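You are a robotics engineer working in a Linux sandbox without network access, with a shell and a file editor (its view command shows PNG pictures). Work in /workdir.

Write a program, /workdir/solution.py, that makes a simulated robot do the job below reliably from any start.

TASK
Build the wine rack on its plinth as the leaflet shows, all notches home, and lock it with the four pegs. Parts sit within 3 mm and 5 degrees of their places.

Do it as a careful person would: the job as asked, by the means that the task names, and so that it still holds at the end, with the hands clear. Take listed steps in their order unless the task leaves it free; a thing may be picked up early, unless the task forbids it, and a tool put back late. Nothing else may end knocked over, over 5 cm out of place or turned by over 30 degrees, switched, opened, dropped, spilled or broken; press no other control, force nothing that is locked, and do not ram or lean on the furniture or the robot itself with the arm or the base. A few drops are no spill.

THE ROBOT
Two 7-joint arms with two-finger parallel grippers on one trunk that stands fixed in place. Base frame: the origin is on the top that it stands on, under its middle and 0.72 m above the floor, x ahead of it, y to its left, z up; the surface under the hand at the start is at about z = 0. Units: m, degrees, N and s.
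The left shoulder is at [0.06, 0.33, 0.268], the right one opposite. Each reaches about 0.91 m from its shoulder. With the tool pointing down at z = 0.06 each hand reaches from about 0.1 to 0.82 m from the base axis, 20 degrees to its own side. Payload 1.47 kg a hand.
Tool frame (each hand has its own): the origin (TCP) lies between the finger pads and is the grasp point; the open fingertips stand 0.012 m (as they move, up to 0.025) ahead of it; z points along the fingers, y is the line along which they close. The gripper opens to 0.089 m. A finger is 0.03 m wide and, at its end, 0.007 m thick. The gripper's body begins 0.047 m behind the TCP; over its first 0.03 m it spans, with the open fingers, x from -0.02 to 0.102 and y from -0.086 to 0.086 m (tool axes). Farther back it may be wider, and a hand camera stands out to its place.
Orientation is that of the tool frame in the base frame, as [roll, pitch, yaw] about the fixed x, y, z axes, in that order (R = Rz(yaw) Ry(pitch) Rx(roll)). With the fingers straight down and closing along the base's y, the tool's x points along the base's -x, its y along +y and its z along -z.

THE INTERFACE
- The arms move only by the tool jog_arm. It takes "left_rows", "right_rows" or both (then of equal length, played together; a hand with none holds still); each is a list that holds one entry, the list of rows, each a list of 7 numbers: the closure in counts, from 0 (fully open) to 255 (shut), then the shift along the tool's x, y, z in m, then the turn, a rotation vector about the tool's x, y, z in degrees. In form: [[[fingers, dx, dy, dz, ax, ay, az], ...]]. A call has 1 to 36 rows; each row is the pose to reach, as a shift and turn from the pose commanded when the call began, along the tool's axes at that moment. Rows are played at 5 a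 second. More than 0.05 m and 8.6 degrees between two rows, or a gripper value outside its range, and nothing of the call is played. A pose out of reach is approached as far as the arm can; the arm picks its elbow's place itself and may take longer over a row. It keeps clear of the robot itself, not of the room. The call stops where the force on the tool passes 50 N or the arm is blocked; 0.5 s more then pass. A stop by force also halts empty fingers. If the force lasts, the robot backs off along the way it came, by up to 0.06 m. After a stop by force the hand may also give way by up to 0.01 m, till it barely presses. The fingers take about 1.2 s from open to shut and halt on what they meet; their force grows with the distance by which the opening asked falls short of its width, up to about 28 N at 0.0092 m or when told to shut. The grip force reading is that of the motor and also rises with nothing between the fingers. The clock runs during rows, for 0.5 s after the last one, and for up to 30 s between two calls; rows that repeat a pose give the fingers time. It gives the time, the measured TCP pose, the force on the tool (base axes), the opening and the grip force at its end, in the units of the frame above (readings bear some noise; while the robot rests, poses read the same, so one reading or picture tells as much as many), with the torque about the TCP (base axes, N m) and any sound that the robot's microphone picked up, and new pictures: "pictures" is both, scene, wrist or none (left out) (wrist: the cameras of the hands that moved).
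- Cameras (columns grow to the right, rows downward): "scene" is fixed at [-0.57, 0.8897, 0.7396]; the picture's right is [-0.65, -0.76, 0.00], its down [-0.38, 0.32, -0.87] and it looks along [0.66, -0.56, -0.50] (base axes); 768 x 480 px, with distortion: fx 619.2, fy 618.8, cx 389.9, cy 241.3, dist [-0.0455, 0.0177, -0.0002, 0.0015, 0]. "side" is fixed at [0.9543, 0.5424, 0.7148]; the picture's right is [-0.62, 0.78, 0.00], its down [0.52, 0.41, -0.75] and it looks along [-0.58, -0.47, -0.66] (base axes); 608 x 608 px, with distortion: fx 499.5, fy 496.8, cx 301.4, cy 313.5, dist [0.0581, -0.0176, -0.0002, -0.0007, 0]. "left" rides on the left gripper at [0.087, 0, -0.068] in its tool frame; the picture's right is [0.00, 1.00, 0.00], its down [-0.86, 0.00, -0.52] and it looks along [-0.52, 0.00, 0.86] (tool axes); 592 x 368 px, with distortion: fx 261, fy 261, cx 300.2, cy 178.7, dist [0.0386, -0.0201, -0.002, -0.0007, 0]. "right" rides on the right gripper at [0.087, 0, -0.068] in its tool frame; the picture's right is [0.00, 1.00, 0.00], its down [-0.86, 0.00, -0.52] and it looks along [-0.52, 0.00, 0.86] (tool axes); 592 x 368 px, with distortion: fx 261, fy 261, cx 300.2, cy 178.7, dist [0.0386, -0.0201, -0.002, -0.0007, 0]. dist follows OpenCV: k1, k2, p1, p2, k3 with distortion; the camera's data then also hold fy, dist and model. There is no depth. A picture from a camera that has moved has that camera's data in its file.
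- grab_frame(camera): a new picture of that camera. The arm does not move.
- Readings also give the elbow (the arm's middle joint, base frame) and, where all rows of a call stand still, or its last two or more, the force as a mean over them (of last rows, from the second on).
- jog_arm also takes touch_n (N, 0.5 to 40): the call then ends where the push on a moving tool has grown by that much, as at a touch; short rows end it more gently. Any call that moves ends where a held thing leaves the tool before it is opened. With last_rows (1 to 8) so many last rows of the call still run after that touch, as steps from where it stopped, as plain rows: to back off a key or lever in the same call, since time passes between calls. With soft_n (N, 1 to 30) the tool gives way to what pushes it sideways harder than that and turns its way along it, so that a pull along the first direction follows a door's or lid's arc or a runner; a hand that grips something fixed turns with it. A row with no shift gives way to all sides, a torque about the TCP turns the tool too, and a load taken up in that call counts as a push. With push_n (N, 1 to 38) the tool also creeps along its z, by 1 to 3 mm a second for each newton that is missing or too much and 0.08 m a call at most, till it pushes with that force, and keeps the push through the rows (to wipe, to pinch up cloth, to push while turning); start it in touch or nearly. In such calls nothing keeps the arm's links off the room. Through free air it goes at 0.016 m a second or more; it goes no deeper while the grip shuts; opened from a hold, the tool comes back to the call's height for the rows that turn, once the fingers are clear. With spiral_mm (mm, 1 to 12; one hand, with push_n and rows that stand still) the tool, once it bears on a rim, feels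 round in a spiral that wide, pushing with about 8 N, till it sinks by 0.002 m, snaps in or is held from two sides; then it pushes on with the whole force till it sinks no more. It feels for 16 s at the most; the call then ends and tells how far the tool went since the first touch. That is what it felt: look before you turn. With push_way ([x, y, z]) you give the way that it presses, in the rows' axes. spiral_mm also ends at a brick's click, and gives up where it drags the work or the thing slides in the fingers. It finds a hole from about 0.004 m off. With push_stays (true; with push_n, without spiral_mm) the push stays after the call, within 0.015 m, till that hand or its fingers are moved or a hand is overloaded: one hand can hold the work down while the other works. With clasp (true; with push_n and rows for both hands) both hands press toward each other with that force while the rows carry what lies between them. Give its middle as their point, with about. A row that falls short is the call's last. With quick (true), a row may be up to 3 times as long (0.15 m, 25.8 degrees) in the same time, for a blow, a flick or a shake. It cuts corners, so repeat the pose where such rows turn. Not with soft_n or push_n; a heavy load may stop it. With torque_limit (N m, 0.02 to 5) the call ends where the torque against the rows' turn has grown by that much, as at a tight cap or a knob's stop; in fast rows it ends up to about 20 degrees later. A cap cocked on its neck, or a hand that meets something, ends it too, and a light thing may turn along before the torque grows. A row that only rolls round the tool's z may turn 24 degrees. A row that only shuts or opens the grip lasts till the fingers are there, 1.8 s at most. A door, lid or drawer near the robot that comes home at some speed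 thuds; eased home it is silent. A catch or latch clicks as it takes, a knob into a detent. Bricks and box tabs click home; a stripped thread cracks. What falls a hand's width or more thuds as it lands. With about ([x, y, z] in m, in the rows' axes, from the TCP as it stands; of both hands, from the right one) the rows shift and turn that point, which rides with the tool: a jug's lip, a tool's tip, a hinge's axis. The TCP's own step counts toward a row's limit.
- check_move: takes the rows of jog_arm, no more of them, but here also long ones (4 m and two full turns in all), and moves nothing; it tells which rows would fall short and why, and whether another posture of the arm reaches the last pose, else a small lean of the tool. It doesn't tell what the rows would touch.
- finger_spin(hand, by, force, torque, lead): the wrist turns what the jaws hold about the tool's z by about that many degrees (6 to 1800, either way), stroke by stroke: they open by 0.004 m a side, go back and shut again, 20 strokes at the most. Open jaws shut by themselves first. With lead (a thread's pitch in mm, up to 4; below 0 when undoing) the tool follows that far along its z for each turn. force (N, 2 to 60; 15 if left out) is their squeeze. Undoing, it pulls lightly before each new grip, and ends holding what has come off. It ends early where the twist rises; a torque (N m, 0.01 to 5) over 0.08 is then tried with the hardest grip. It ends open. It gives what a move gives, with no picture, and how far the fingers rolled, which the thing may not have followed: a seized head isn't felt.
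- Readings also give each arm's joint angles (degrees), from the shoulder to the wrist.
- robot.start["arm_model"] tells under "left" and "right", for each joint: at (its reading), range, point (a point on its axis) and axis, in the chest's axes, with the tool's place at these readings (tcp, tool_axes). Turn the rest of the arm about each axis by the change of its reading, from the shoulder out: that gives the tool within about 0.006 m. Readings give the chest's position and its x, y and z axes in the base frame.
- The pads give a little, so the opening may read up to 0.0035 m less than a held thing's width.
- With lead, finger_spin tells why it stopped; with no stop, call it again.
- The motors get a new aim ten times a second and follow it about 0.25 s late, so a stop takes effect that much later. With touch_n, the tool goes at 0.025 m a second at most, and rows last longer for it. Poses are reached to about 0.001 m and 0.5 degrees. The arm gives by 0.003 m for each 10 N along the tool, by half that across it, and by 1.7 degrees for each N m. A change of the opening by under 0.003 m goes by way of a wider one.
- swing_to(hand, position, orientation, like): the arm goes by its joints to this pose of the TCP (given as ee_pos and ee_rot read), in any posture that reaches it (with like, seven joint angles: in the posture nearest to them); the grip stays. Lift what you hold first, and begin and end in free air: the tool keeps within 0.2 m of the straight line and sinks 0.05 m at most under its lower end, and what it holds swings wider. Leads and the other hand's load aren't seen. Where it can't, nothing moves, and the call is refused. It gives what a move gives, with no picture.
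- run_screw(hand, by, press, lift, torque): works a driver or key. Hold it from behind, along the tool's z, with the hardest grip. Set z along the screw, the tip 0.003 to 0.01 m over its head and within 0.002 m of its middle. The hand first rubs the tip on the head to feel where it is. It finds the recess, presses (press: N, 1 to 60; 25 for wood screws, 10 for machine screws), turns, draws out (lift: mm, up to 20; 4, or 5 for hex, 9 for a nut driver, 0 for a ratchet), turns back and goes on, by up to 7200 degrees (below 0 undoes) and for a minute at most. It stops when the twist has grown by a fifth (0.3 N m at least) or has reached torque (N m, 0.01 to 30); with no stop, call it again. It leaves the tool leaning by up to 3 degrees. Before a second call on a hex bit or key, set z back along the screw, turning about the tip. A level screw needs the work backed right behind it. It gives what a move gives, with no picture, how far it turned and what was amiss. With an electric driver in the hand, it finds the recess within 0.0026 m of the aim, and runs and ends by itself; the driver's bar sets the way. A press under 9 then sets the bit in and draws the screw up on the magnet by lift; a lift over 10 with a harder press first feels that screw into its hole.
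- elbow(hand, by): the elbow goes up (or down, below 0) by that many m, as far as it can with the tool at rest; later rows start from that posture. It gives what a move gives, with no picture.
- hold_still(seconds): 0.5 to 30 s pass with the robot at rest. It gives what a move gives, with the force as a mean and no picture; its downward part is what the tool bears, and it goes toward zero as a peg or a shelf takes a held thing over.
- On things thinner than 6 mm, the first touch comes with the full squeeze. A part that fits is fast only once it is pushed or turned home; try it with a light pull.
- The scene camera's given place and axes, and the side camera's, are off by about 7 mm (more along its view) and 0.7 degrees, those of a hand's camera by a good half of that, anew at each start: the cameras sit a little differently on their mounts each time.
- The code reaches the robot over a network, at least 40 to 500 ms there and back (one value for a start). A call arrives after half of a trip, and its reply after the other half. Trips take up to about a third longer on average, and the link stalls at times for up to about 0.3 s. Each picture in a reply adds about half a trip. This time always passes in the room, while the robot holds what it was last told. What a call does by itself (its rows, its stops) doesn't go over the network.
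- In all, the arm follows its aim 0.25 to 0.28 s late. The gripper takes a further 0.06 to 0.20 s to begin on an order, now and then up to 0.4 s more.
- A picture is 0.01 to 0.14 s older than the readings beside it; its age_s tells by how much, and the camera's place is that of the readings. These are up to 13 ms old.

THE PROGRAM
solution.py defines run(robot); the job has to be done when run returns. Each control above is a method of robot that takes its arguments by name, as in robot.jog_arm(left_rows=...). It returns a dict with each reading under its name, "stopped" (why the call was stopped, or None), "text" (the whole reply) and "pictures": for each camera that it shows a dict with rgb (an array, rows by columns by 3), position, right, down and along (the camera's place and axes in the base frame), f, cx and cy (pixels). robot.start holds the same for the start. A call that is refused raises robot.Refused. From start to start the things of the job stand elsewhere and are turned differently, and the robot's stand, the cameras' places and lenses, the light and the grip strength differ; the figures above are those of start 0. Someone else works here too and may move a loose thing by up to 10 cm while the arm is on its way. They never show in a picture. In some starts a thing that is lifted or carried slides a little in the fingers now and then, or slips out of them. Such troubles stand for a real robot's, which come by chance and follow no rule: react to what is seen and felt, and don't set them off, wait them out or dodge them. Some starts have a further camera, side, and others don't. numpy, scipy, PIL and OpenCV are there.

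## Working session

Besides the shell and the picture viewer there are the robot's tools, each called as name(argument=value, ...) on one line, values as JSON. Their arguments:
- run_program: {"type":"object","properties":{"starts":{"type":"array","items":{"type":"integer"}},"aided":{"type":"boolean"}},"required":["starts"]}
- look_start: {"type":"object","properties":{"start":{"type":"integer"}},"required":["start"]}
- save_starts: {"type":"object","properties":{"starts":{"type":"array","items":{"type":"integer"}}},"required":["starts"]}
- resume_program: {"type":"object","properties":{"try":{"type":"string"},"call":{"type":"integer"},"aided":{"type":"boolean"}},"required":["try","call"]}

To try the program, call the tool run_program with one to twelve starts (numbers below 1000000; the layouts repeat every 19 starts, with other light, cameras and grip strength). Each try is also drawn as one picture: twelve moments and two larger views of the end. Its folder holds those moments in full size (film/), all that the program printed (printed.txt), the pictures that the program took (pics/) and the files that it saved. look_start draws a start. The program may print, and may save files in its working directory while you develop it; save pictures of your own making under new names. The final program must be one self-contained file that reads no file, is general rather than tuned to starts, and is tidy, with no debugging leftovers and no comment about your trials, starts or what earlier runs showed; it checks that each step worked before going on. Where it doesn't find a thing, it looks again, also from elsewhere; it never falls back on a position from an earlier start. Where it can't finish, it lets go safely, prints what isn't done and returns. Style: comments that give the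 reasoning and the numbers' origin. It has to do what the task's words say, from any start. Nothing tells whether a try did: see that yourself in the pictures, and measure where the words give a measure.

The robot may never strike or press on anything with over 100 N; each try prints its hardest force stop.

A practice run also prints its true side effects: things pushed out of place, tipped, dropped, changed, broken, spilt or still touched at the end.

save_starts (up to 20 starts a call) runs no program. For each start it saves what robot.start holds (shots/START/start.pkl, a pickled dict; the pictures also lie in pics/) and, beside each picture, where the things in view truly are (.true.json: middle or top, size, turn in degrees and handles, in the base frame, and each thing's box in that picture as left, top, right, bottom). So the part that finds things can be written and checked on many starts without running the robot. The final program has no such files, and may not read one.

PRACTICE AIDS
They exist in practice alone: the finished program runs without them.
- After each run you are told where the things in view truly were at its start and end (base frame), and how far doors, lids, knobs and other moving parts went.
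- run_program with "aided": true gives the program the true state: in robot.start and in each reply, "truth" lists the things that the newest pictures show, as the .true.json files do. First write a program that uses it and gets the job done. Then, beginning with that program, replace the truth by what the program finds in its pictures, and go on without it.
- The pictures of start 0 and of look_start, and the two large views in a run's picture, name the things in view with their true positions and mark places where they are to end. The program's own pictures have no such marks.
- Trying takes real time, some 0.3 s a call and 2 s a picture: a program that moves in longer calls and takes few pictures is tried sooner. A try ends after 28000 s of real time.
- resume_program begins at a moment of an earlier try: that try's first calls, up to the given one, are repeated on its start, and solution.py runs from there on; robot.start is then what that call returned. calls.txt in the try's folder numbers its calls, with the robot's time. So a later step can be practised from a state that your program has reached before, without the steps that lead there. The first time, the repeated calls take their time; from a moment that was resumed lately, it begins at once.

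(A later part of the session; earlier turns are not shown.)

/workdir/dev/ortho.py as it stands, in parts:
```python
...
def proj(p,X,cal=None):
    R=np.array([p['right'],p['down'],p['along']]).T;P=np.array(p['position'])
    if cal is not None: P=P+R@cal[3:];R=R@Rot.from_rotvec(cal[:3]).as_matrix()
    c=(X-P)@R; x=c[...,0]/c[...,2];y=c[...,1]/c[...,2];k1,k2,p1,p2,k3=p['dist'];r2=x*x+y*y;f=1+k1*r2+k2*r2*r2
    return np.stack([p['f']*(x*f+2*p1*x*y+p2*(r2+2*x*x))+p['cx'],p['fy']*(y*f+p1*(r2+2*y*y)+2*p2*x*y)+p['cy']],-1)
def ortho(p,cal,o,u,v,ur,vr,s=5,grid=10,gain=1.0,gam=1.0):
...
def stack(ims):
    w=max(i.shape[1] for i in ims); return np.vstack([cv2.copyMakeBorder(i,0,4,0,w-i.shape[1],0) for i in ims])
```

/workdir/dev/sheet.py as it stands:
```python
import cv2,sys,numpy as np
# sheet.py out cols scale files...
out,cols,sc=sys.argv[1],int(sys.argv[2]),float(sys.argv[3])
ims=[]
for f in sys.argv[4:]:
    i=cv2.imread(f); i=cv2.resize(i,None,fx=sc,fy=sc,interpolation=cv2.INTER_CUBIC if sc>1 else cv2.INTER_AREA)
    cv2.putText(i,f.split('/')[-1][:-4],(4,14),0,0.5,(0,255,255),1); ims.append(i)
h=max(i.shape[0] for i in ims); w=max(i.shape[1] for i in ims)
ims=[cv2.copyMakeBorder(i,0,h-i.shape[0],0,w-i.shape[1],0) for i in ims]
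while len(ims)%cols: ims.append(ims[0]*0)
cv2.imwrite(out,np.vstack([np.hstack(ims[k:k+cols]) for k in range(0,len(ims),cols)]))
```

View /workdir/v/a.png

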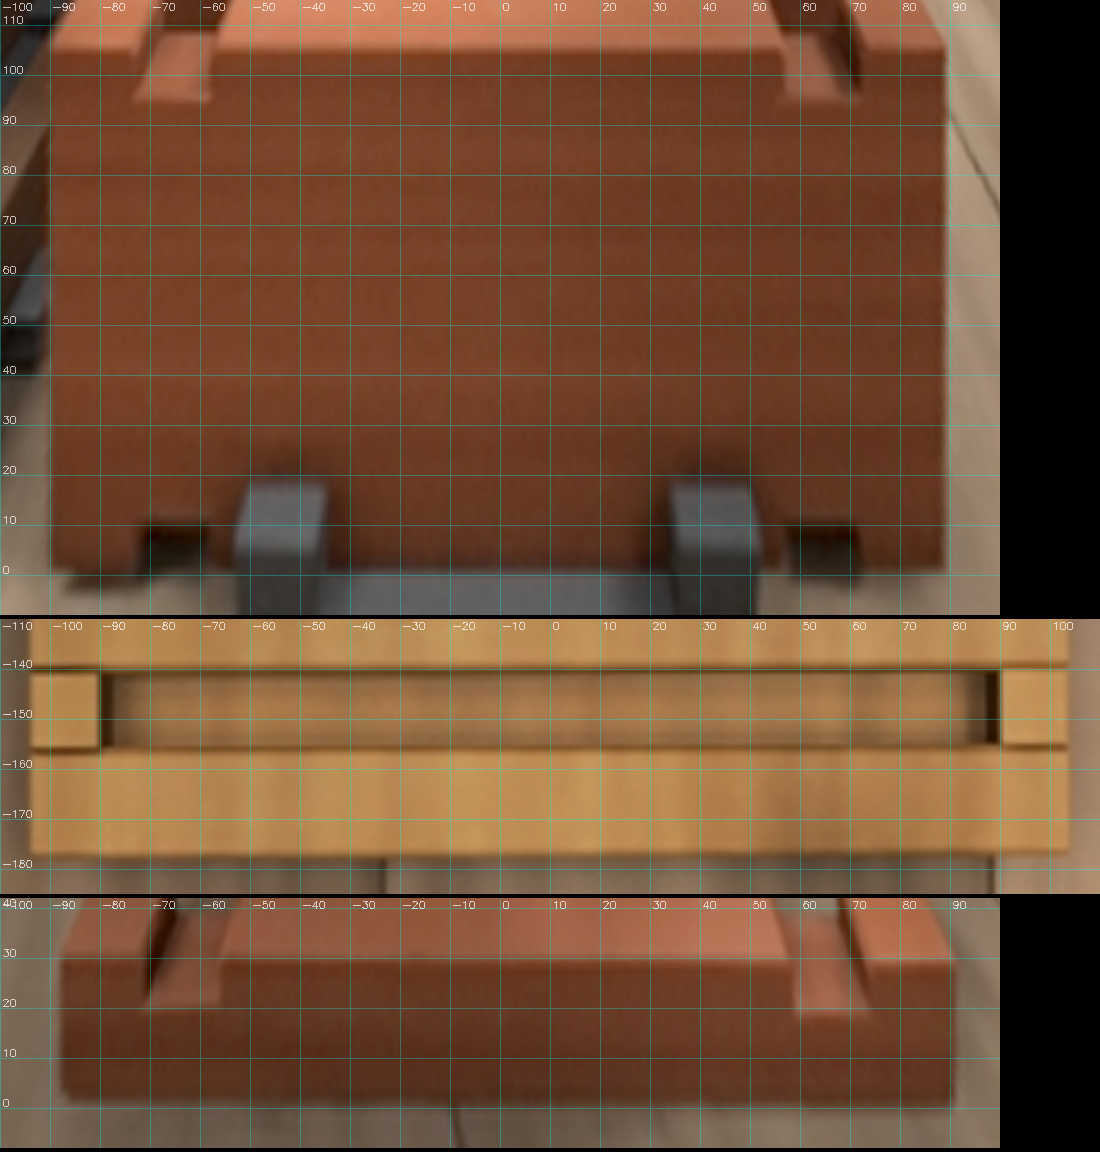

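```bash
cd /workdir; mkdir -p src; cat > src/10_math.py <<'E'
import itertools
import math

import cv2
import numpy as np
from scipy.spatial.transform import Rotation

X, Y, Z = np.eye(3)
HANDS = ("left", "right")


# ---------------------------------------------------------------- poses
# A pose is a 4 x 4 matrix; lengths are in metres, angles in degrees unless a name says otherwise.

def pose(position=(0, 0, 0), rotation=np.eye(3)):
    t = np.eye(4)
    t[:3, :3], t[:3, 3] = rotation, position
    return t


def shift(x=0.0, y=0.0, z=0.0):
    return pose((x, y, z))


def turn(axis, degrees):
    return pose(rotation=cv2.Rodrigues(np.asarray(axis, float) * math.radians(degrees))[0])


def twist(v):
    """The pose for a small motion: v holds a shift and a rotation vector in radians."""
    return pose(v[:3], cv2.Rodrigues(np.array(v[3:], float))[0])


def untwist(t):
    return np.r_[t[:3, 3], Rotation.from_matrix(t[:3, :3]).as_rotvec()]


def inverse(t):
    return pose(-t[:3, :3].T @ t[:3, 3], t[:3, :3].T)


def apply(t, points):
    return np.asarray(points, float) @ t[:3, :3].T + t[:3, 3]


def unit(v):
    return v / np.maximum(np.linalg.norm(v, axis=-1, keepdims=True), 1e-12)


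def flat(x, y, z, yaw):
    return shift(x, y, z) @ turn(Z, yaw)


def yaw_of(t):
    return math.degrees(math.atan2(t[1, 0], t[0, 0]))


def wrap(degrees, period=360.0):
    return (degrees + period / 2) % period - period / 2


def apart(a, b):
    """Distance and angle between two poses."""
    v = untwist(inverse(a) @ b)
    return np.linalg.norm(v[:3]), math.degrees(np.linalg.norm(v[3:]))


def blend(a, b, share):
    return a @ twist(untwist(inverse(a) @ b) * share)


def other(hand):
    return HANDS[1 - HANDS.index(hand)]


DOWN = pose(rotation=np.diag([1.0, -1.0, -1.0]))  # fingers straight down, hand camera toward +x
E
cat > src/20_kin.py <<'E'


# ---------------------------------------------------------------- kinematics

def spin(axis, radians):
    """Rotation matrices about one axis for an array of angles."""
    k = np.cross(np.eye(3), axis)
    a = np.asarray(radians)[..., None, None]
    return np.eye(3) + np.sin(a) * k + (1 - np.cos(a)) * (k @ k)


class Arm:
    """One arm's geometry, taken from arm_model and turned back to all joints at zero (stretched upward).

    The robot's own solver lets the elbow drift on long turns, so postures are chosen here, always with
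    the elbow in the upright plane through the shoulder (third joint at zero)."""

    def __init__(self, model, chest):
        self.limits = np.array(model["range"], float)
        t, axes, points = chest, [], []
        for at, point, axis in zip(model["at"], model["point"], model["axis"]):
            axes.append(np.round(t[:3, :3] @ axis))  # at zero each axis lies along one of the base's
            points.append(apply(t, point))
            t = t @ shift(*point) @ turn(unit(np.array(axis)), -at) @ inverse(shift(*point))
        self.axes, self.points = np.array(axes), np.array(points)
        self.tool = pose(apply(t, model["tcp"]), np.round(t[:3, :3] @ np.array(model["tool_axes"]).T))
        self.shoulder = self.points[1]
        self.upper, self.fore = self.points[3] - self.points[1], self.points[5] - self.points[3]
        self.offset, _, self.length = self.tool[:3, 3] - self.points[5]

    def links(self, q):
        """For postures (n, 7): how each link has moved from its place at zero, (n, 7, 4, 4)."""
        q = np.radians(np.atleast_2d(q))
        out, t = np.zeros((len(q), 7, 4, 4)), np.eye(4)
        for j in range(7):
            step = np.tile(np.eye(4), (len(q), 1, 1))
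            step[:, :3, :3] = spin(self.axes[j], q[:, j])
            step[:, :3, 3] = self.points[j] - step[:, :3, :3] @ self.points[j]
            out[:, j] = t = t @ step
        return out

    def forward(self, q):
        return self.links(q)[:, 6] @ self.tool

    def _reach(self, wrist):
        """First, second and fourth joint (radians) for wrist centres, and the cosine of the elbow's bend."""
        d = wrist - self.shoulder
        a, b = np.linalg.norm(self.upper), np.linalg.norm(self.fore)
        lean_a, lean_b = math.atan2(self.upper[0], self.upper[2]), math.atan2(self.fore[0], self.fore[2])
        cosine = ((d ** 2).sum(-1) - a * a - b * b) / (2 * a * b)
        bend = np.arccos(np.clip(cosine, -1, 1))
        lift = np.arctan2(np.hypot(d[..., 0], d[..., 1]), d[..., 2])
        lift = lift - np.arctan2(b * np.sin(bend), a + b * np.cos(bend))
        return np.arctan2(d[..., 1], d[..., 0]), lift - lean_a, bend + lean_a - lean_b, cosine

    def postures(self, tool):
        """All postures for a tool pose that keep clear of joint ends and singular places.

        The wrist centre lies on a circle round the tool's axis; it is right where the forearm lies in
        the plane of that axis and the centre, which a scan round the circle finds."""
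        r, z = tool[:3, :3], tool[:3, 2]

        def trial(angle):
            out = np.cos(angle)[:, None] * r[:, 0] + np.sin(angle)[:, None] * r[:, 1]
            q1, q2, q4, cosine = self._reach(tool[:3, 3] - self.length * z - self.offset * out)
            forearm = np.c_[np.sin(q2 + q4) * np.cos(q1), np.sin(q2 + q4) * np.sin(q1), np.cos(q2 + q4)]
            across = np.cos(angle)[:, None] * r[:, 1] - np.sin(angle)[:, None] * r[:, 0]
            return (forearm * across).sum(1), q1, q2, q4, cosine, forearm, out, across

        angle = np.linspace(-np.pi, np.pi, 121) + 1e-4
        miss = trial(angle)[0]
        i = np.flatnonzero(miss[:-1] * miss[1:] < 0)
        angle = angle[i] + (angle[1] - angle[0]) * miss[i] / (miss[i] - miss[i + 1])
        miss, q1, q2, q4, cosine, forearm, out, across = trial(angle)
        level = np.c_[-np.sin(q1), np.cos(q1), 0 * q1]
        q5 = np.arctan2((np.cross(level, across) * forearm).sum(1), (level * across).sum(1))
        q6 = np.arctan2(-(forearm * out).sum(1), forearm @ z)
        q7 = math.atan2(self.tool[1, 0], self.tool[0, 0]) + angle
        q = np.degrees(np.c_[q1, q2, 0 * q1, q4, q5, q6, -q7]) * self.axes.sum(1)
        q[:, 6] = wrap(q[:, 6])
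        good = (cosine < 0.965) & (cosine > -1) & (abs(miss) < 0.01) & (abs(q[:, 5]) > 12)  # elbow bent by 15
        good &= ((q > self.limits[:, 0] + 6) & (q < self.limits[:, 1] - 6)).all(1)
        return q[good]

    def posture(self, tool, near=None):
        """The posture nearest to another, else the one with the least rolled forearm; None out of reach."""
        found = self.postures(tool)
        if not len(found):
            return None
        return found[np.argmin(abs(found[:, 4]) if near is None else abs(found - near).sum(1))]
E
cat src/10_math.py src/20_kin.py > dev/k.py; python3 - <<'E'
import sys,pickle,time;sys.path.insert(0,'dev')
from k import *
st=pickle.load(open('shots/0/start.pkl','rb'))
rng=np.random.default_rng(0)
for h in HANDS:
    a=Arm(st['arm_model'][h],shift(0,0,0.268))
    print(a.forward(st[h+'_joint angles'])[0].round(4)[:3],a.offset,a.length)
    n=0;e=0;t0=time.time()
    for k in range(300):
        q=rng.uniform([-90,-40,0,50,-150,-80,-160],[90,60,0,150,150,150,160]);T=a.forward(q)[0]
        Q=a.postures(T)
        for s in Q: e=max(e,apart(a.forward(s)[0],T)[0])
        if len(Q) and abs(Q-q).max(1).min()<1: n+=1
    print(n,e,(time.time()-t0)/300)
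E
```

```text
[[-1.000e+00 -1.200e-03  7.000e-04  4.407e-01]
 [-1.200e-03  1.000e+00 -2.000e-04  4.653e-01]
 [-7.000e-04 -2.000e-04 -1.000e+00  2.891e-01]] -0.07605026507491208 0.24678539263236932
256 0.0003529703333251734 0.0020623000462849936
[[-1.000e+00 -1.400e-03  4.000e-04  3.901e-01]
 [-1.400e-03  1.000e+00 -9.000e-04 -3.150e-02]
 [-4.000e-04 -9.000e-04 -1.000e+00  3.124e-01]] -0.07596913229933983 0.24680798387581604
272 0.0003781251303239217 0.0022489182154337567
```

```bash
cd /workdir; cat > dev/base1.py <<'E'

import pickle,time
MOUNT=pose((0.0867,-0.0001,-0.0679),np.array([[0,1,0],[-0.856,0,-0.517],[-0.517,0,0.856]]).T)
class B:
    def __init__(s,robot):
        s.r=robot; s.last=robot.start; s.g={'left':0,'right':0}; s.log=[]
        am=robot.start.get('arm_model') or pickle.load(open('/workdir/shots/0/start.pkl','rb'))['arm_model']
        s.arm={h:Arm(am[h],shift(0,0,0.268)) for h in HANDS}
    def tool(s,h): return pose(s.last[h+'_ee_pos'],Rotation.from_euler('xyz',s.last[h+'_ee_rot'],degrees=True).as_matrix())
    def q(s,h): return np.array(s.last[h+'_joint angles'])
    def rep(s,h,what,T):
        e=s.tool(h)
        print(h,what,np.round(T[:3,3]*1000,1),'err',np.round((e-T)[:3,3]*1000,1),round(apart(e,T)[1],2),s.last['stopped'],s.last['clock'],s.q(h).round(0),'F',s.last[h+'_wrist_force'],'gap',s.last[h+'_finger_gap'],s.last[h+'_grip_force'])
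    def swing(s,h,T,near=None):
        q=s.arm[h].posture(T,near)
        if q is None: print('NO IK',h,T[:3,3]); return False
        try: s.last=s.r.swing_to(hand=h,position=T[:3,3].tolist(),orientation=Rotation.from_matrix(T[:3,:3]).as_euler('xyz',degrees=True).tolist(),like=q.tolist())
        except s.r.Refused as e: print('REFUSED',e,q.round(0)); return False
        s.rep(h,'swing',T); print('    want',q.round(0)); return True
    def move(s,h,T=None,g=None,step=0.04,extra=0,**kw):
        T0=s.tool(h); T=T0 if T is None else T
        if g is not None: s.g[h]=g
        v=untwist(inverse(T0)@T); v[3:]=np.degrees(v[3:])
        n=max(1,int(np.ceil(max(np.linalg.norm(v[:3])/step,np.linalg.norm(v[3:])/8))))
        rows=[[s.g[h],*map(float,v*min(k,n)/n)] for k in range(1,n+1+extra)]
        s.last=s.r.jog_arm(**{h+'_rows':[rows]},**kw); s.rep(h,'move',T); return s.last
    def snap(s,h,tag=''):
        o=s.r.grab_frame(camera=h)
        s.log.append((h,{k:v for k,v in s.last.items() if k!='pictures'},o['pictures'][h],tag)); pickle.dump(s.log,open('log.pkl','wb'))
def campose(tgt,dist,yaw,elev):
    # camera looks at tgt, from the side given by yaw, elev degrees off the vertical
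    T=turn(Z,yaw)@DOWN@turn(Y,31.1-elev); C=T@MOUNT
    T[:3,3]=np.array(tgt)-C[:3,2]*dist-C[:3,3]; return T
E
cat src/10_math.py src/20_kin.py dev/base1.py > solution.py; cat >> solution.py <<'E'
def run(robot):
    b=B(robot)
    def look(h,tgt,dist,yaw,elev,tag='',up=True):
        T=campose(tgt,dist,yaw,elev); U=T.copy(); U[2,3]=max(0.30,T[2,3])
        if b.arm[h].posture(T) is None: print('no ik',tag); return
        if not b.swing(h,U): return
        if U[2,3]>T[2,3]: b.move(h,T,extra=1)
        b.snap(h,tag)
        if U[2,3]>T[2,3]: b.move(h,U)
    b.move('left',shift(0,0,0.1)@b.tool('left'))
    b.swing('left',flat(0.15,0.68,0.40,80)@DOWN)
    h='right'
    for i,(x,y,yaw) in enumerate([(0.25,-0.05,60),(0.55,-0.1,110),(0.6,-0.45,-60),(0.3,-0.6,-90),(0.5,-0.3,0)]):
        look(h,[x,y,0],0.52,yaw,0,f'surv{i}')
    look(h,[0.404,-0.28,0.115],0.11,90,45,'panelnotch')
    look(h,[0.469,-0.28,0.07],0.20,90,60,'panel')
    look(h,[0.30,-0.43,0.03],0.13,180+10,45,'barend')
    look(h,[0.342,-0.30,0.04],0.13,90,20,'bartop')
    look(h,[0.38,-0.178,0.02],0.14,0,20,'groove')
    look(h,[0.46,-0.178,0.02],0.13,90,25,'groove2')
    look(h,[0.392,-0.588,0.02],0.12,-112,45,'runnernotch')
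    look(h,[0.20,-0.03,0.03],0.15,0,10,'block')
    look(h,[0.20,-0.03,0.02],0.2,0,45,'block2')
    look(h,[0.089,0.177,0.01],0.13,70,15,'peg')
    look(h,[0.089,0.177,0.01],0.13,-20,20,'peg2')
    b.swing(h,flat(0.3,-0.55,0.40,-40)@DOWN)
    h='left'
    for i,(x,y,yaw) in enumerate([(0.25,0.05,-60),(0.55,0.1,-110),(0.6,0.45,60),(0.3,0.6,90),(0.5,0.3,0)]):
        look(h,[x,y,0],0.52,yaw,0,f'surv{i}')
    look(h,[0.434,0.19,0.04],0.15,0,35,'railend')
    look(h,[0.434,0.19,0.04],0.13,-90,15,'railend2')
    look(h,[0.35,0.34,0.04],0.25,0,25,'rails')
    look(h,[0.18,0.15,0.03],0.15,-110,40,'railloose')
    # the left camera looks at the right gripper
    for i,(yaw,g) in enumerate([(90,0),(90,190),(0,190),(45,255)]):
        b.swing('right',flat(0.40,-0.05,0.33,yaw-90)@DOWN if yaw else flat(0.40,-0.05,0.33,-90)@DOWN); b.move('right',g=g,extra=6)
        if i==0: b.swing('left',campose([0.40,-0.05,0.38],0.27,90,85))
        b.snap('left',f'grip{i}')
    for g in (0,50,100,150,200,225,240): b.move('right',g=g,extra=6)
E
```

```text
(no output)
```

run_program(starts=[0])

```text
start 0: the program ran to its end; ended at 192 s after 97 calls; force stops 1, the hardest at 50 N; side effects: none; picture: runs/004_start0/film.png
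truly, at the start (base frame, m): rack plinth middle [0.38, -0.03, 0.011], turned -90.0 degrees; notched runner middle [0.057, -0.163, 0.015], turned -91.0 degrees; notched runner middle [0.332, -0.564, 0.015], turned 158.0 degrees; scalloped rail middle [0.18, 0.304, 0.022], turned -89.0 degrees; scalloped rail middle [0.266, 0.34, 0.028], turned -90.0 degrees; side panel middle [0.469, -0.287, 0.059], turned 0.0 degrees; side panel middle [0.469, -0.339, 0.059], turned 0.0 degrees; scalloped rail middle [0.308, 0.34, 0.028], turned -90.0 degrees; scalloped rail middle [0.35, 0.34, 0.028], turned -90.0 degrees; side panel middle [0.469, -0.391, 0.059], turned 0.0 degrees; side panel middle [0.469, -0.443, 0.059], turned 0.0 degrees; scalloped rail middle [0.392, 0.34, 0.028], turned -90.0 degrees; scalloped rail middle [0.434, 0.34, 0.028], turned -90.0 degrees; dark top bar middle [0.3, -0.365, 0.023], turned -90.0 degrees; dark top bar middle [0.342, -0.365, 0.023], turned -90.0 degrees; locking peg middle [0.089, 0.177, 0.007], turned 160.0 degrees
truly, at the end (base frame, m): rack plinth middle [0.38, -0.03, 0.011], turned -90.0 degrees; notched runner middle [0.057, -0.163, 0.015], turned -91.0 degrees; notched runner middle [0.332, -0.564, 0.015], turned 158.0 degrees; scalloped rail middle [0.18, 0.304, 0.022], turned -89.0 degrees; scalloped rail middle [0.266, 0.34, 0.028], turned -90.0 degrees; side panel middle [0.469, -0.287, 0.059], turned 0.0 degrees; side panel middle [0.472, -0.338, 0.059], turned 0.0 degrees; scalloped rail middle [0.308, 0.34, 0.028], turned -90.0 degrees; scalloped rail middle [0.35, 0.34, 0.028], turned -90.0 degrees; side panel middle [0.469, -0.391, 0.059], turned 0.0 degrees; side panel middle [0.469, -0.443, 0.059], turned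 0.0 degrees; scalloped rail middle [0.392, 0.34, 0.028], turned -90.0 degrees; scalloped rail middle [0.434, 0.34, 0.028], turned -90.0 degrees; dark top bar middle [0.3, -0.365, 0.023], turned -90.0 degrees; dark top bar middle [0.342, -0.365, 0.023], turned -90.0 degrees; locking peg middle [0.089, 0.177, 0.007], turned 160.0 degrees
.24 None 146.0 [ 62. -49.   1. 143.  -6.  91. -47.] F [-0.2, 0.5, 0.0] gap 0.0889 0.0
right swing [400. -50. 330.] err [ 0.4 -0.1  0.3] 0.14 None 149.4 [ 38.  -8.   1. 108.   0.  79.  39.] F [-0.3, 0.5, -0.1] gap 0.0887 0.1
    want [ 39.  -8.   0. 108.  -0.  79.  39.]
right move [400.4 -50.1 330.3] err [0. 0. 0.] 0.0 None 152.4 [ 38.  -8.   1. 108.   0.  79.  39.] F [0.1, -0.1, 0.2] gap 0.0887 0.1
left swing [400.1 113.  433.4] err [ 1.2 -0.   0.5] 0.38 None 156.0 [  5. -27.  -0. 124.  54.  82.  87.] F [0.3, -0.5, 0.4] gap 0.0889 0.1
    want [  4. -27.   0. 125.  54.  82.  86.]
right swing [400. -50. 330.] err [ 0.4 -0.2  0.3] 0.14 None 157.6 [ 38.  -8.   1. 108.   0.  79.  39.] F [-0.5, 0.3, 0.5] gap 0.0887 0.0
    want [ 39.  -8.   0. 108.  -0.  79.  39.]
right move [400.4 -50.2 330.3] err [ 0.  -0.1 -0.1] 0.0 None 160.8 [ 38.  -8.   1. 108.   0.  79.  39.] F [0.3, -0.1, 0.6] gap 0.023 0.1
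right swing [400. -50. 330.] err [ 0.2 -0.1 -0.1] 0.3 None 164.1 [ 32.  -8.   7. 109.   1.  79. 129.] F [1.0, 0.0, -0.5] gap 0.023 0.0
    want [ 39.  -8.   0. 108.  -0.  79. 129.]
right move [400.2 -50.1 329.9] err [0. 0. 0.] 0.1 None 166.4 [ 32.  -8.   7. 109.   1.  79. 128.] F [0.0, 0.4, -0.7] gap 0.023 0.0
right swing [400. -50. 330.] err [ 0.3  0.  -0.2] 0.22 None 168.8 [ 34.  -8.   5. 109.   1.  79.  84.] F [-0.5, -0.2, 0.2] gap 0.023 0.0
    want [ 39.  -8.   0. 108.  -0.  79.  84.]
right move [400.3 -50.  329.8] err [ 0.   0.1 -0.2] 0.22 None 171.4 [ 34.  -8.   5. 109.   1.  79.  84.] F [0.6, 0.7, -0.8] gap 0.0001 22.3
right move [400.3 -49.9 329.6] err [ 0.   0.  -0.1] 0.0 None 175.4 [ 34.  -8.   5. 109.   1.  79.  84.] F [0.8, -0.2, -0.5] gap 0.0887 0.0
right move [400.3 -49.9 329.5] err [-0.2 -0.1  0.3] 0.1 None 178.1 [ 34.  -8.   5. 109.   1.  79.  84.] F [0.0, -1.2, -0.4] gap 0.072 0.1
right move [400.1 -50.  329.8] err [0. 0. 0.] 0.0 None 181.0 [ 34.  -8.   5. 109.   1.  79.  84.] F [-0.2, 0.0, -0.2] gap 0.0539 0.0
right move [400.1 -50.  329.8] err [ 0.1  0.  -0.1] 0.0 None 183.6 [ 34.  -8.   5. 109.   1.  79.  84.] F [-0.9, 0.7, -0.5] gap 0.0368 0.0
right move [400.2 -50.  329.7] err [-0.1  0.1  0. ] 0.0 None 186.2 [ 34.  -8.   5. 109.   1.  79.  84.] F [0.0, -0.9, 0.5] gap 0.0187 0.1
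right move [400.1 -49.9 329.7] err [0. 0. 0.] 0.0 None 188.7 [ 34.  -8.   5. 109.   1.  79.  84.] F [0.2, 0.3, -0.4] gap 0.0101 0.0
right move [400.1 -49.9 329.7] err [ 0.   0.  -0.1] 0.0 None 191.5 [ 34.  -8.   5. 109.   1.  79.  84.] F [-0.6, -0.5, -0.2] gap 0.006 0.0
```

```bash
cd /workdir; grep -E "stopped|no ik|NO IK|REFUSED" runs/004_start0/printed.txt | cut -c1-250; cat > dev/cal.py <<'E'
import numpy as np,pickle,cv2,sys
from scipy.spatial.transform import Rotation as Rot
from scipy.optimize import least_squares
def cal(pics):
    sift=cv2.SIFT_create(contrastThreshold=0.012);F=[]
    for p in pics:
        g=cv2.cvtColor(p['rgb'],cv2.COLOR_RGB2GRAY);m=np.full(g.shape,255,np.uint8);m[215:]=0
        k,d=sift.detectAndCompute(g,m)
        xy=np.array([a.pt for a in k])-0.25
        K=np.array([[p['f'],0,p['cx']],[0,p['fy'],p['cy']],[0,0,1]])
        n=cv2.undistortPoints(xy[:,None],K,np.array(p['dist']))[:,0]
        F.append((np.c_[n,np.ones(len(n))],d,np.array([p['right'],p['down'],p['along']]).T,np.array(p['position'])))
    M=[];bf=cv2.BFMatcher()
    for i in range(len(F)):
        for j in range(i):
            if np.linalg.norm(F[i][3]-F[j][3])<0.02: continue
            for a,b in bf.knnMatch(F[i][1],F[j][1],k=2):
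                if a.distance<0.7*b.distance: M.append((i,j,F[i][0][a.queryIdx],F[j][0][a.trainIdx]))
    I=np.array([m[0] for m in M]);J=np.array([m[1] for m in M]);A=np.array([m[2] for m in M]);Bq=np.array([m[3] for m in M])
    Rs=np.array([f[2] for f in F]);Ps=np.array([f[3] for f in F])
    def res(x):
        R=Rs@Rot.from_rotvec(x[:3]).as_matrix();P=Ps+Rs@x[3:6]
        a=np.einsum('nij,nj->ni',R[I],A);b=np.einsum('nij,nj->ni',R[J],Bq);t=P[I]-P[J]
        e=np.sum(np.cross(a,b)*t,1)
        la=np.einsum('nji,nj->ni',R[I],np.cross(b,t))[:,:2];lb=np.einsum('nji,nj->ni',R[J],np.cross(t,a))[:,:2]
        return 261*e/np.sqrt((la**2).sum(1)+(lb**2).sum(1))
    x=np.zeros(6)
    for sc in (5,2,1,0.4): s=least_squares(res,x,loss='cauchy',f_scale=sc,x_scale=0.001);x=s.x
    r=res(x);ok=abs(r)<1.5
    print(len(r),ok.sum(),'med',np.median(abs(r[ok])),'rot',np.degrees(x[:3]),'t',x[3:]*1000)
    return x
if __name__=='__main__':
    log=pickle.load(open('runs/003_start0/log.pkl','rb'))+pickle.load(open('runs/004_start0/log.pkl','rb'))
    pickle.dump({h:cal([l[2] for l in log if l[0]==h and not(len(l)>3 and 'grip' in l[3])]) for h in('left','right')},open('dev/cal0.pkl','wb'))
E
python3 dev/cal.py; python3 - <<'E'
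import pickle,cv2,os
log=pickle.load(open('runs/004_start0/log.pkl','rb'));os.makedirs('v/c',exist_ok=True)
for h,r,p,t in log: cv2.imwrite(f'v/c/{h[0]}_{t}.png',p['rgb'][...,::-1])
print([l[0][0]+'_'+l[3] for l in log])
E
cd v/c; python3 ../../dev/sheet.py ../a.png 3 0.9 r_panelnotch.png r_bartop.png r_runnernotch.png r_block.png r_peg.png r_peg2.png l_railend.png l_railend2.png l_railloose.png l_grip0.png l_grip1.png l_grip2.png
```

```text
right move [ 342.1 -327.5   78.8] err [12.9 -1.6 28.1] 2.93 stopped in row 7 (right hand): the force on the tool passed its limit at 50 N (the readings are from after the stop); the commanded pose is now the measured one 53.4 [  -7.  -24.    1.  163.
REFUSED it found no way there; nothing moved [ 90. -12.   0. 122.  -7.  54.  23.]
REFUSED it found no way there; nothing moved [ 94.  11.   0.  91. -10.  82. 116.]
1938 540 med 0.18493487057719027 rot [ 0.17656629 -0.22423776 -0.17077153] t [-1.67086337 -0.07525608  5.16442097]
7413 2427 med 0.26861604513536164 rot [-0.2845742  -0.10135872 -0.19562367] t [-0.16468992  2.54906668 -0.9773731 ]
['r_surv0', 'r_surv1', 'r_surv2', 'r_surv3', 'r_surv4', 'r_panelnotch', 'r_panel', 'r_barend', 'r_bartop', 'r_groove', 'r_groove2', 'r_runnernotch', 'r_block', 'r_block2', 'l_surv0', 'l_surv1', 'l_surv2', 'l_surv3', 'l_surv4', 'l_railend', 'l_railend2', 'l_rails', 'l_railloose', 'l_grip0', 'l_grip1', 'l_grip2', 'l_grip3'][ WARN:0@0.039] global loadsave.cpp:275 findDecoder imread_('r_peg.png'): can't open/read file: check file path/integrity
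Traceback (most recent call last):
  File "/workdir/v/c/../../dev/sheet.py", line 6, in <module>
    i=cv2.imread(f); i=cv2.resize(i,None,fx=sc,fy=sc,interpolation=cv2.INTER_CUBIC if sc>1 else cv2.INTER_AREA)
                       ~~~~~~~~~~^^^^^^^^^^^^^^^^^^^^^^^^^^^^^^^^^^^^^^^^^^^^^^^^^^^^^^^^^^^^^^^^^^^^^^^^^^^^^^
cv2.error: OpenCV(4.12.0) /io/opencv/modules/imgproc/src/resize.cpp:4208: error: (-215:Assertion failed) !ssize.empty() in function 'resize'
```

View /workdir/v/a.png

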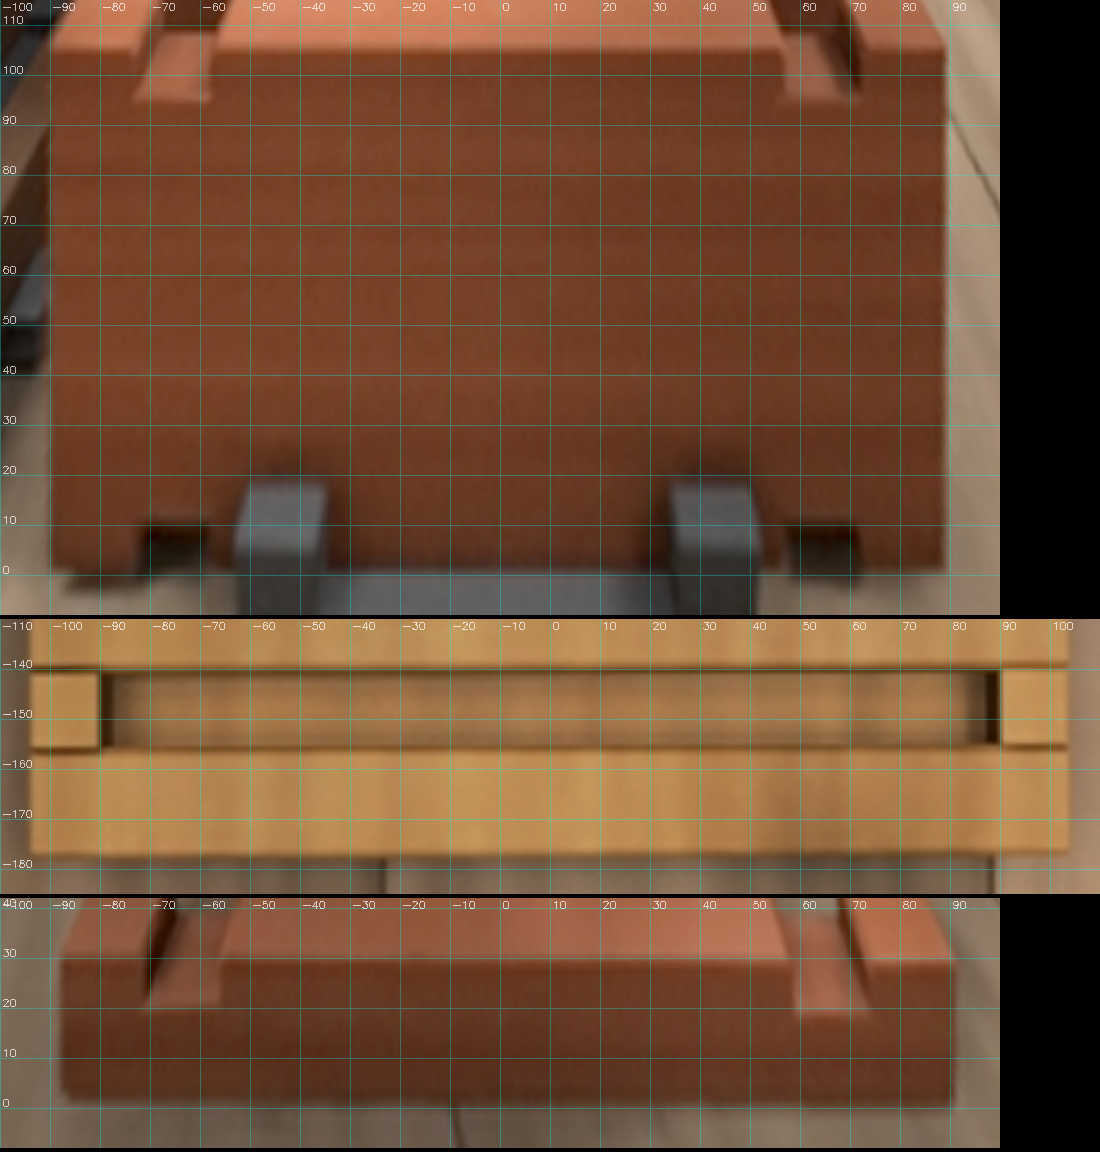

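```bash
cd /workdir/v/c; cp ../../runs/003_start0/pics/044_right.png r_peg.png; python3 ../../dev/sheet.py ../b.png 3 0.85 r_panelnotch.png r_barend.png r_runnernotch.png r_block.png r_peg.png r_groove.png l_railend.png l_railend2.png l_railloose.png l_grip0.png l_grip1.png l_grip2.png
```

```text
(no output)
```

View /workdir/v/b.png

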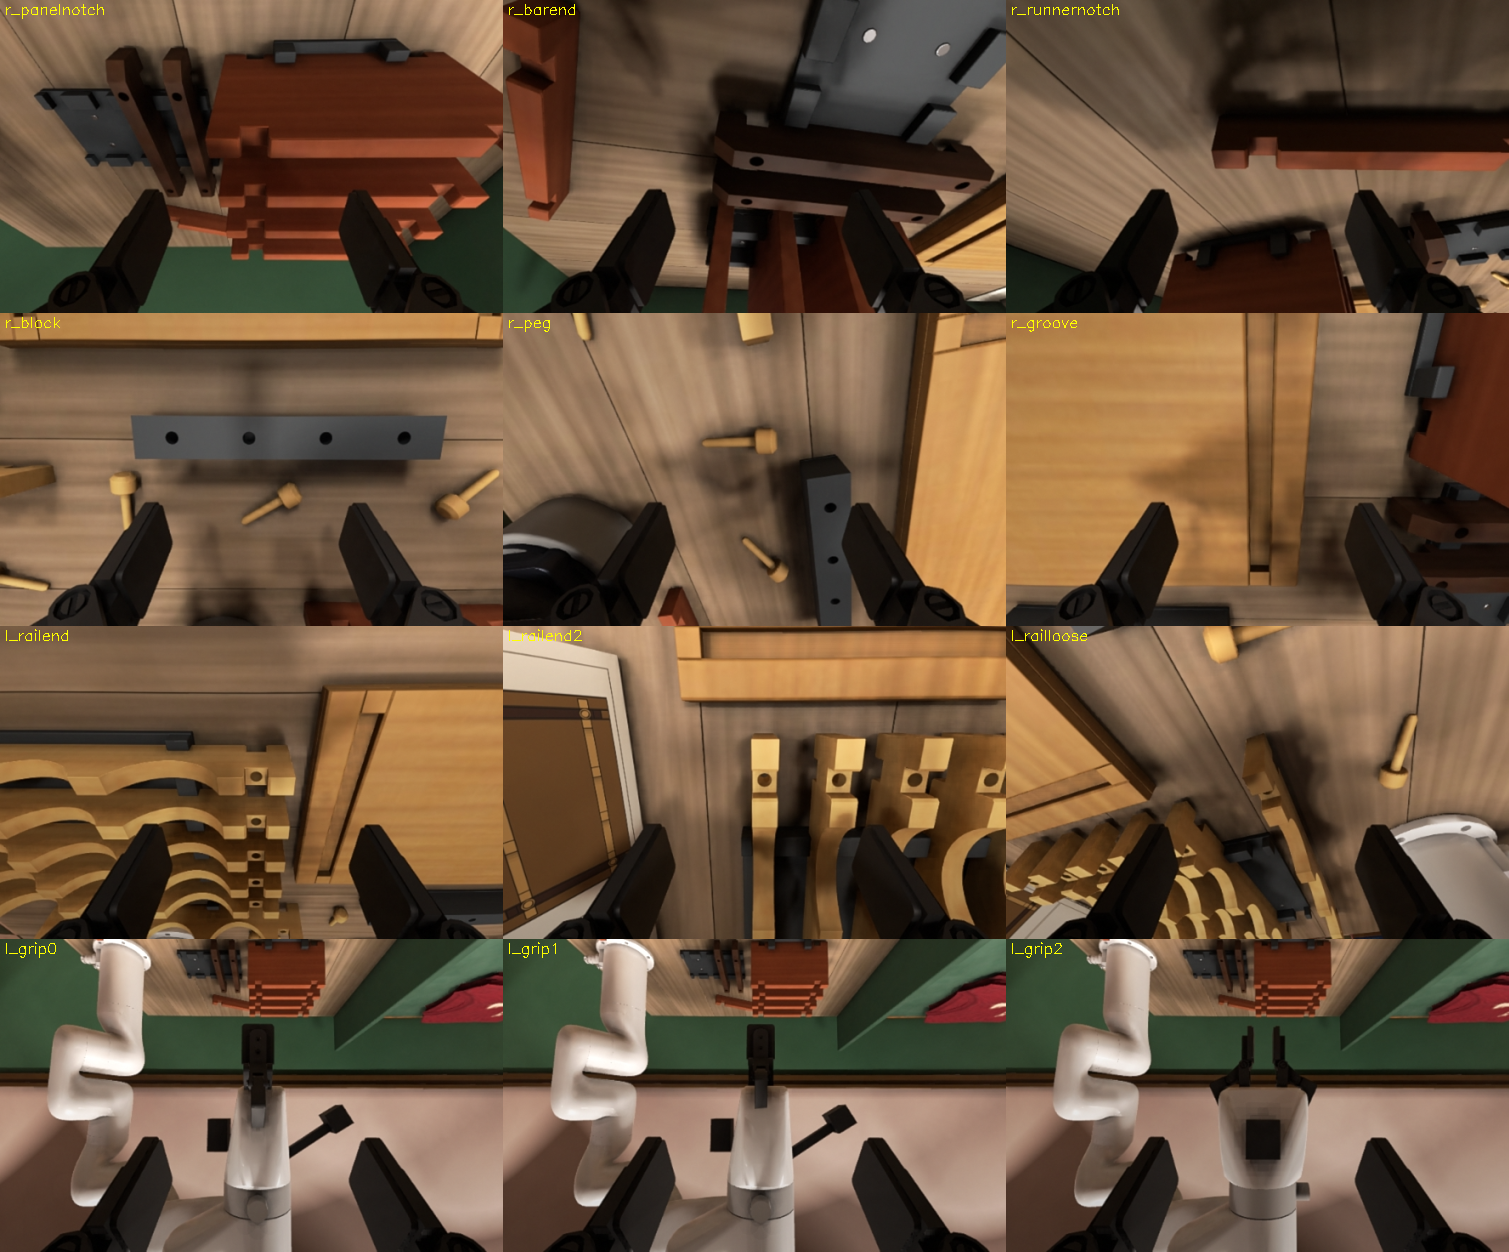

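```bash
cd /workdir; python3 - <<'E'
import sys;sys.path.insert(0,'dev')
from ortho import *
L=pickle.load(open('runs/004_start0/log.pkl','rb'));C=pickle.load(open('dev/cal0.pkl','rb'))
P={l[0][0]+'_'+l[3]:l[2] for l in L};r,l=C['right'],C['left']
g1=ortho(P['l_grip1'],l,[0.4002,-0.05,0.330],[1,0,0],[0,0,1],(-60,115),(-35,190),s=3,gam=0.5)
g2=ortho(P['l_grip2'],l,[0.4002,-0.05,0.330],[1,0,0],[0,0,1],(-75,75),(-35,190),s=3,gam=0.5)
a=ortho(P['l_railend'],l,[0.441,0.34,0.006],[0,1,0],[0,0,1],(-180,20),(-5,55),s=5,gam=0.8)
b=ortho(P['r_barend'],r,[0.293,-0.365,0.006],[0,1,0],[0,0,1],(-100,100),(-5,45),s=5,gam=0.4)
c=ortho(P['r_panelnotch'],r,[0.469,-0.280,0.006],[1,0,0],[0,0,1],(-95,-45),(85,115),s=10,gam=0.7,grid=5)
d=ortho(P['l_railend2'],l,[0.434,0.192,0.040],[0,1,0],[1,0,0],(-30,20),(-15,15),s=10,gam=1,grid=5)
cv2.imwrite('v/a.png',stack([np.hstack([g1,g2]),a,b,np.hstack([c,d])]))
E
```

```text
(no output)
```

View /workdir/v/a.png

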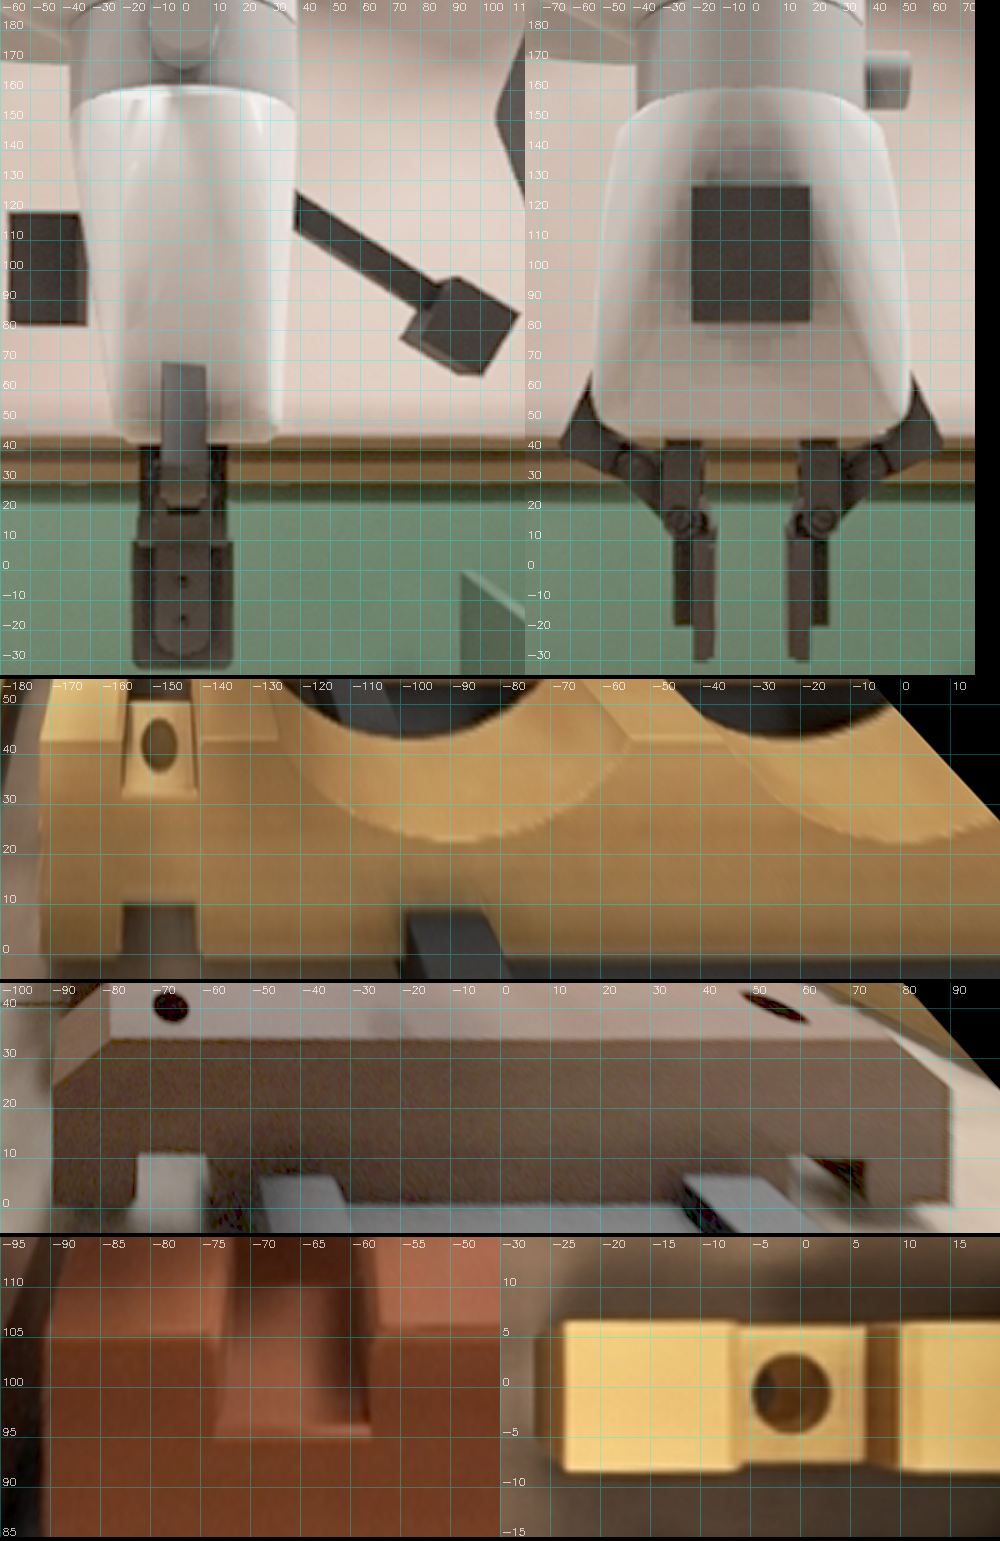

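```bash
cd /workdir
python3 - <<'E'
import sys;sys.path.insert(0,'dev')
from ortho import *
L=pickle.load(open('runs/004_start0/log.pkl','rb'));C=pickle.load(open('dev/cal0.pkl','rb'))
P={l[0][0]+'_'+l[3]:l[2] for l in L};r,l=C['right'],C['left']
ims=[]
s=0.8
U,V=np.meshgrid(np.arange(-900,800,1/s),np.arange(-200,900,1/s))
X=np.stack([V,U,0*U],-1)/1000
best=np.full(U.shape,9e9);out=np.zeros(U.shape+(3,),np.uint8)
for k,p in P.items():
    if 'surv' not in k: continue
    q=proj(p,X,r if k[0]=='r' else l).astype(np.float32)
    im=cv2.remap(p['rgb'][...,::-1].copy(),q[...,0],q[...,1],cv2.INTER_CUBIC)
    d=np.hypot(q[...,0]-300,(q[...,1]-150)*1.3)+1e3*((q[...,1]>220)&(abs(abs(q[...,0]-300)-170)<85))+1e9*((q[...,0]<0)|(q[...,0]>591)|(q[...,1]<0)|(q[...,1]>367)|(np.linalg.norm(X-p['position'],axis=-1)>0.95))
    m=d<best;out[m]=im[m];best[m]=d[m]
for a in range(-900,800,100): x=int((a+900)*s);cv2.line(out,(x,0),(x,9999),(200,200,0),1);cv2.putText(out,str(a),(x+2,10),0,0.4,(255,255,255),1)
for a in range(-200,900,100): y=int((a+200)*s);cv2.line(out,(0,y),(9999,y),(200,200,0),1);cv2.putText(out,str(a),(2,y-2),0,0.4,(255,255,255),1)
L3=pickle.load(open('runs/003_start0/log.pkl','rb'))
a=ortho(P['r_block'],r,[0.21,-0.03,0.030],[0,1,0],[1,0,0],(-110,110),(-30,30),s=4,gam=0.7)
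b=ortho(L3[17][2],r,[0.17,0.07,0.007],[1,0,0],[0,1,0],(-45,35),(-25,35),s=4,gam=1,grid=10)
cv2.imwrite('v/a.png',stack([out,np.hstack([a,b])]))
E
```

```text
(no output)
```

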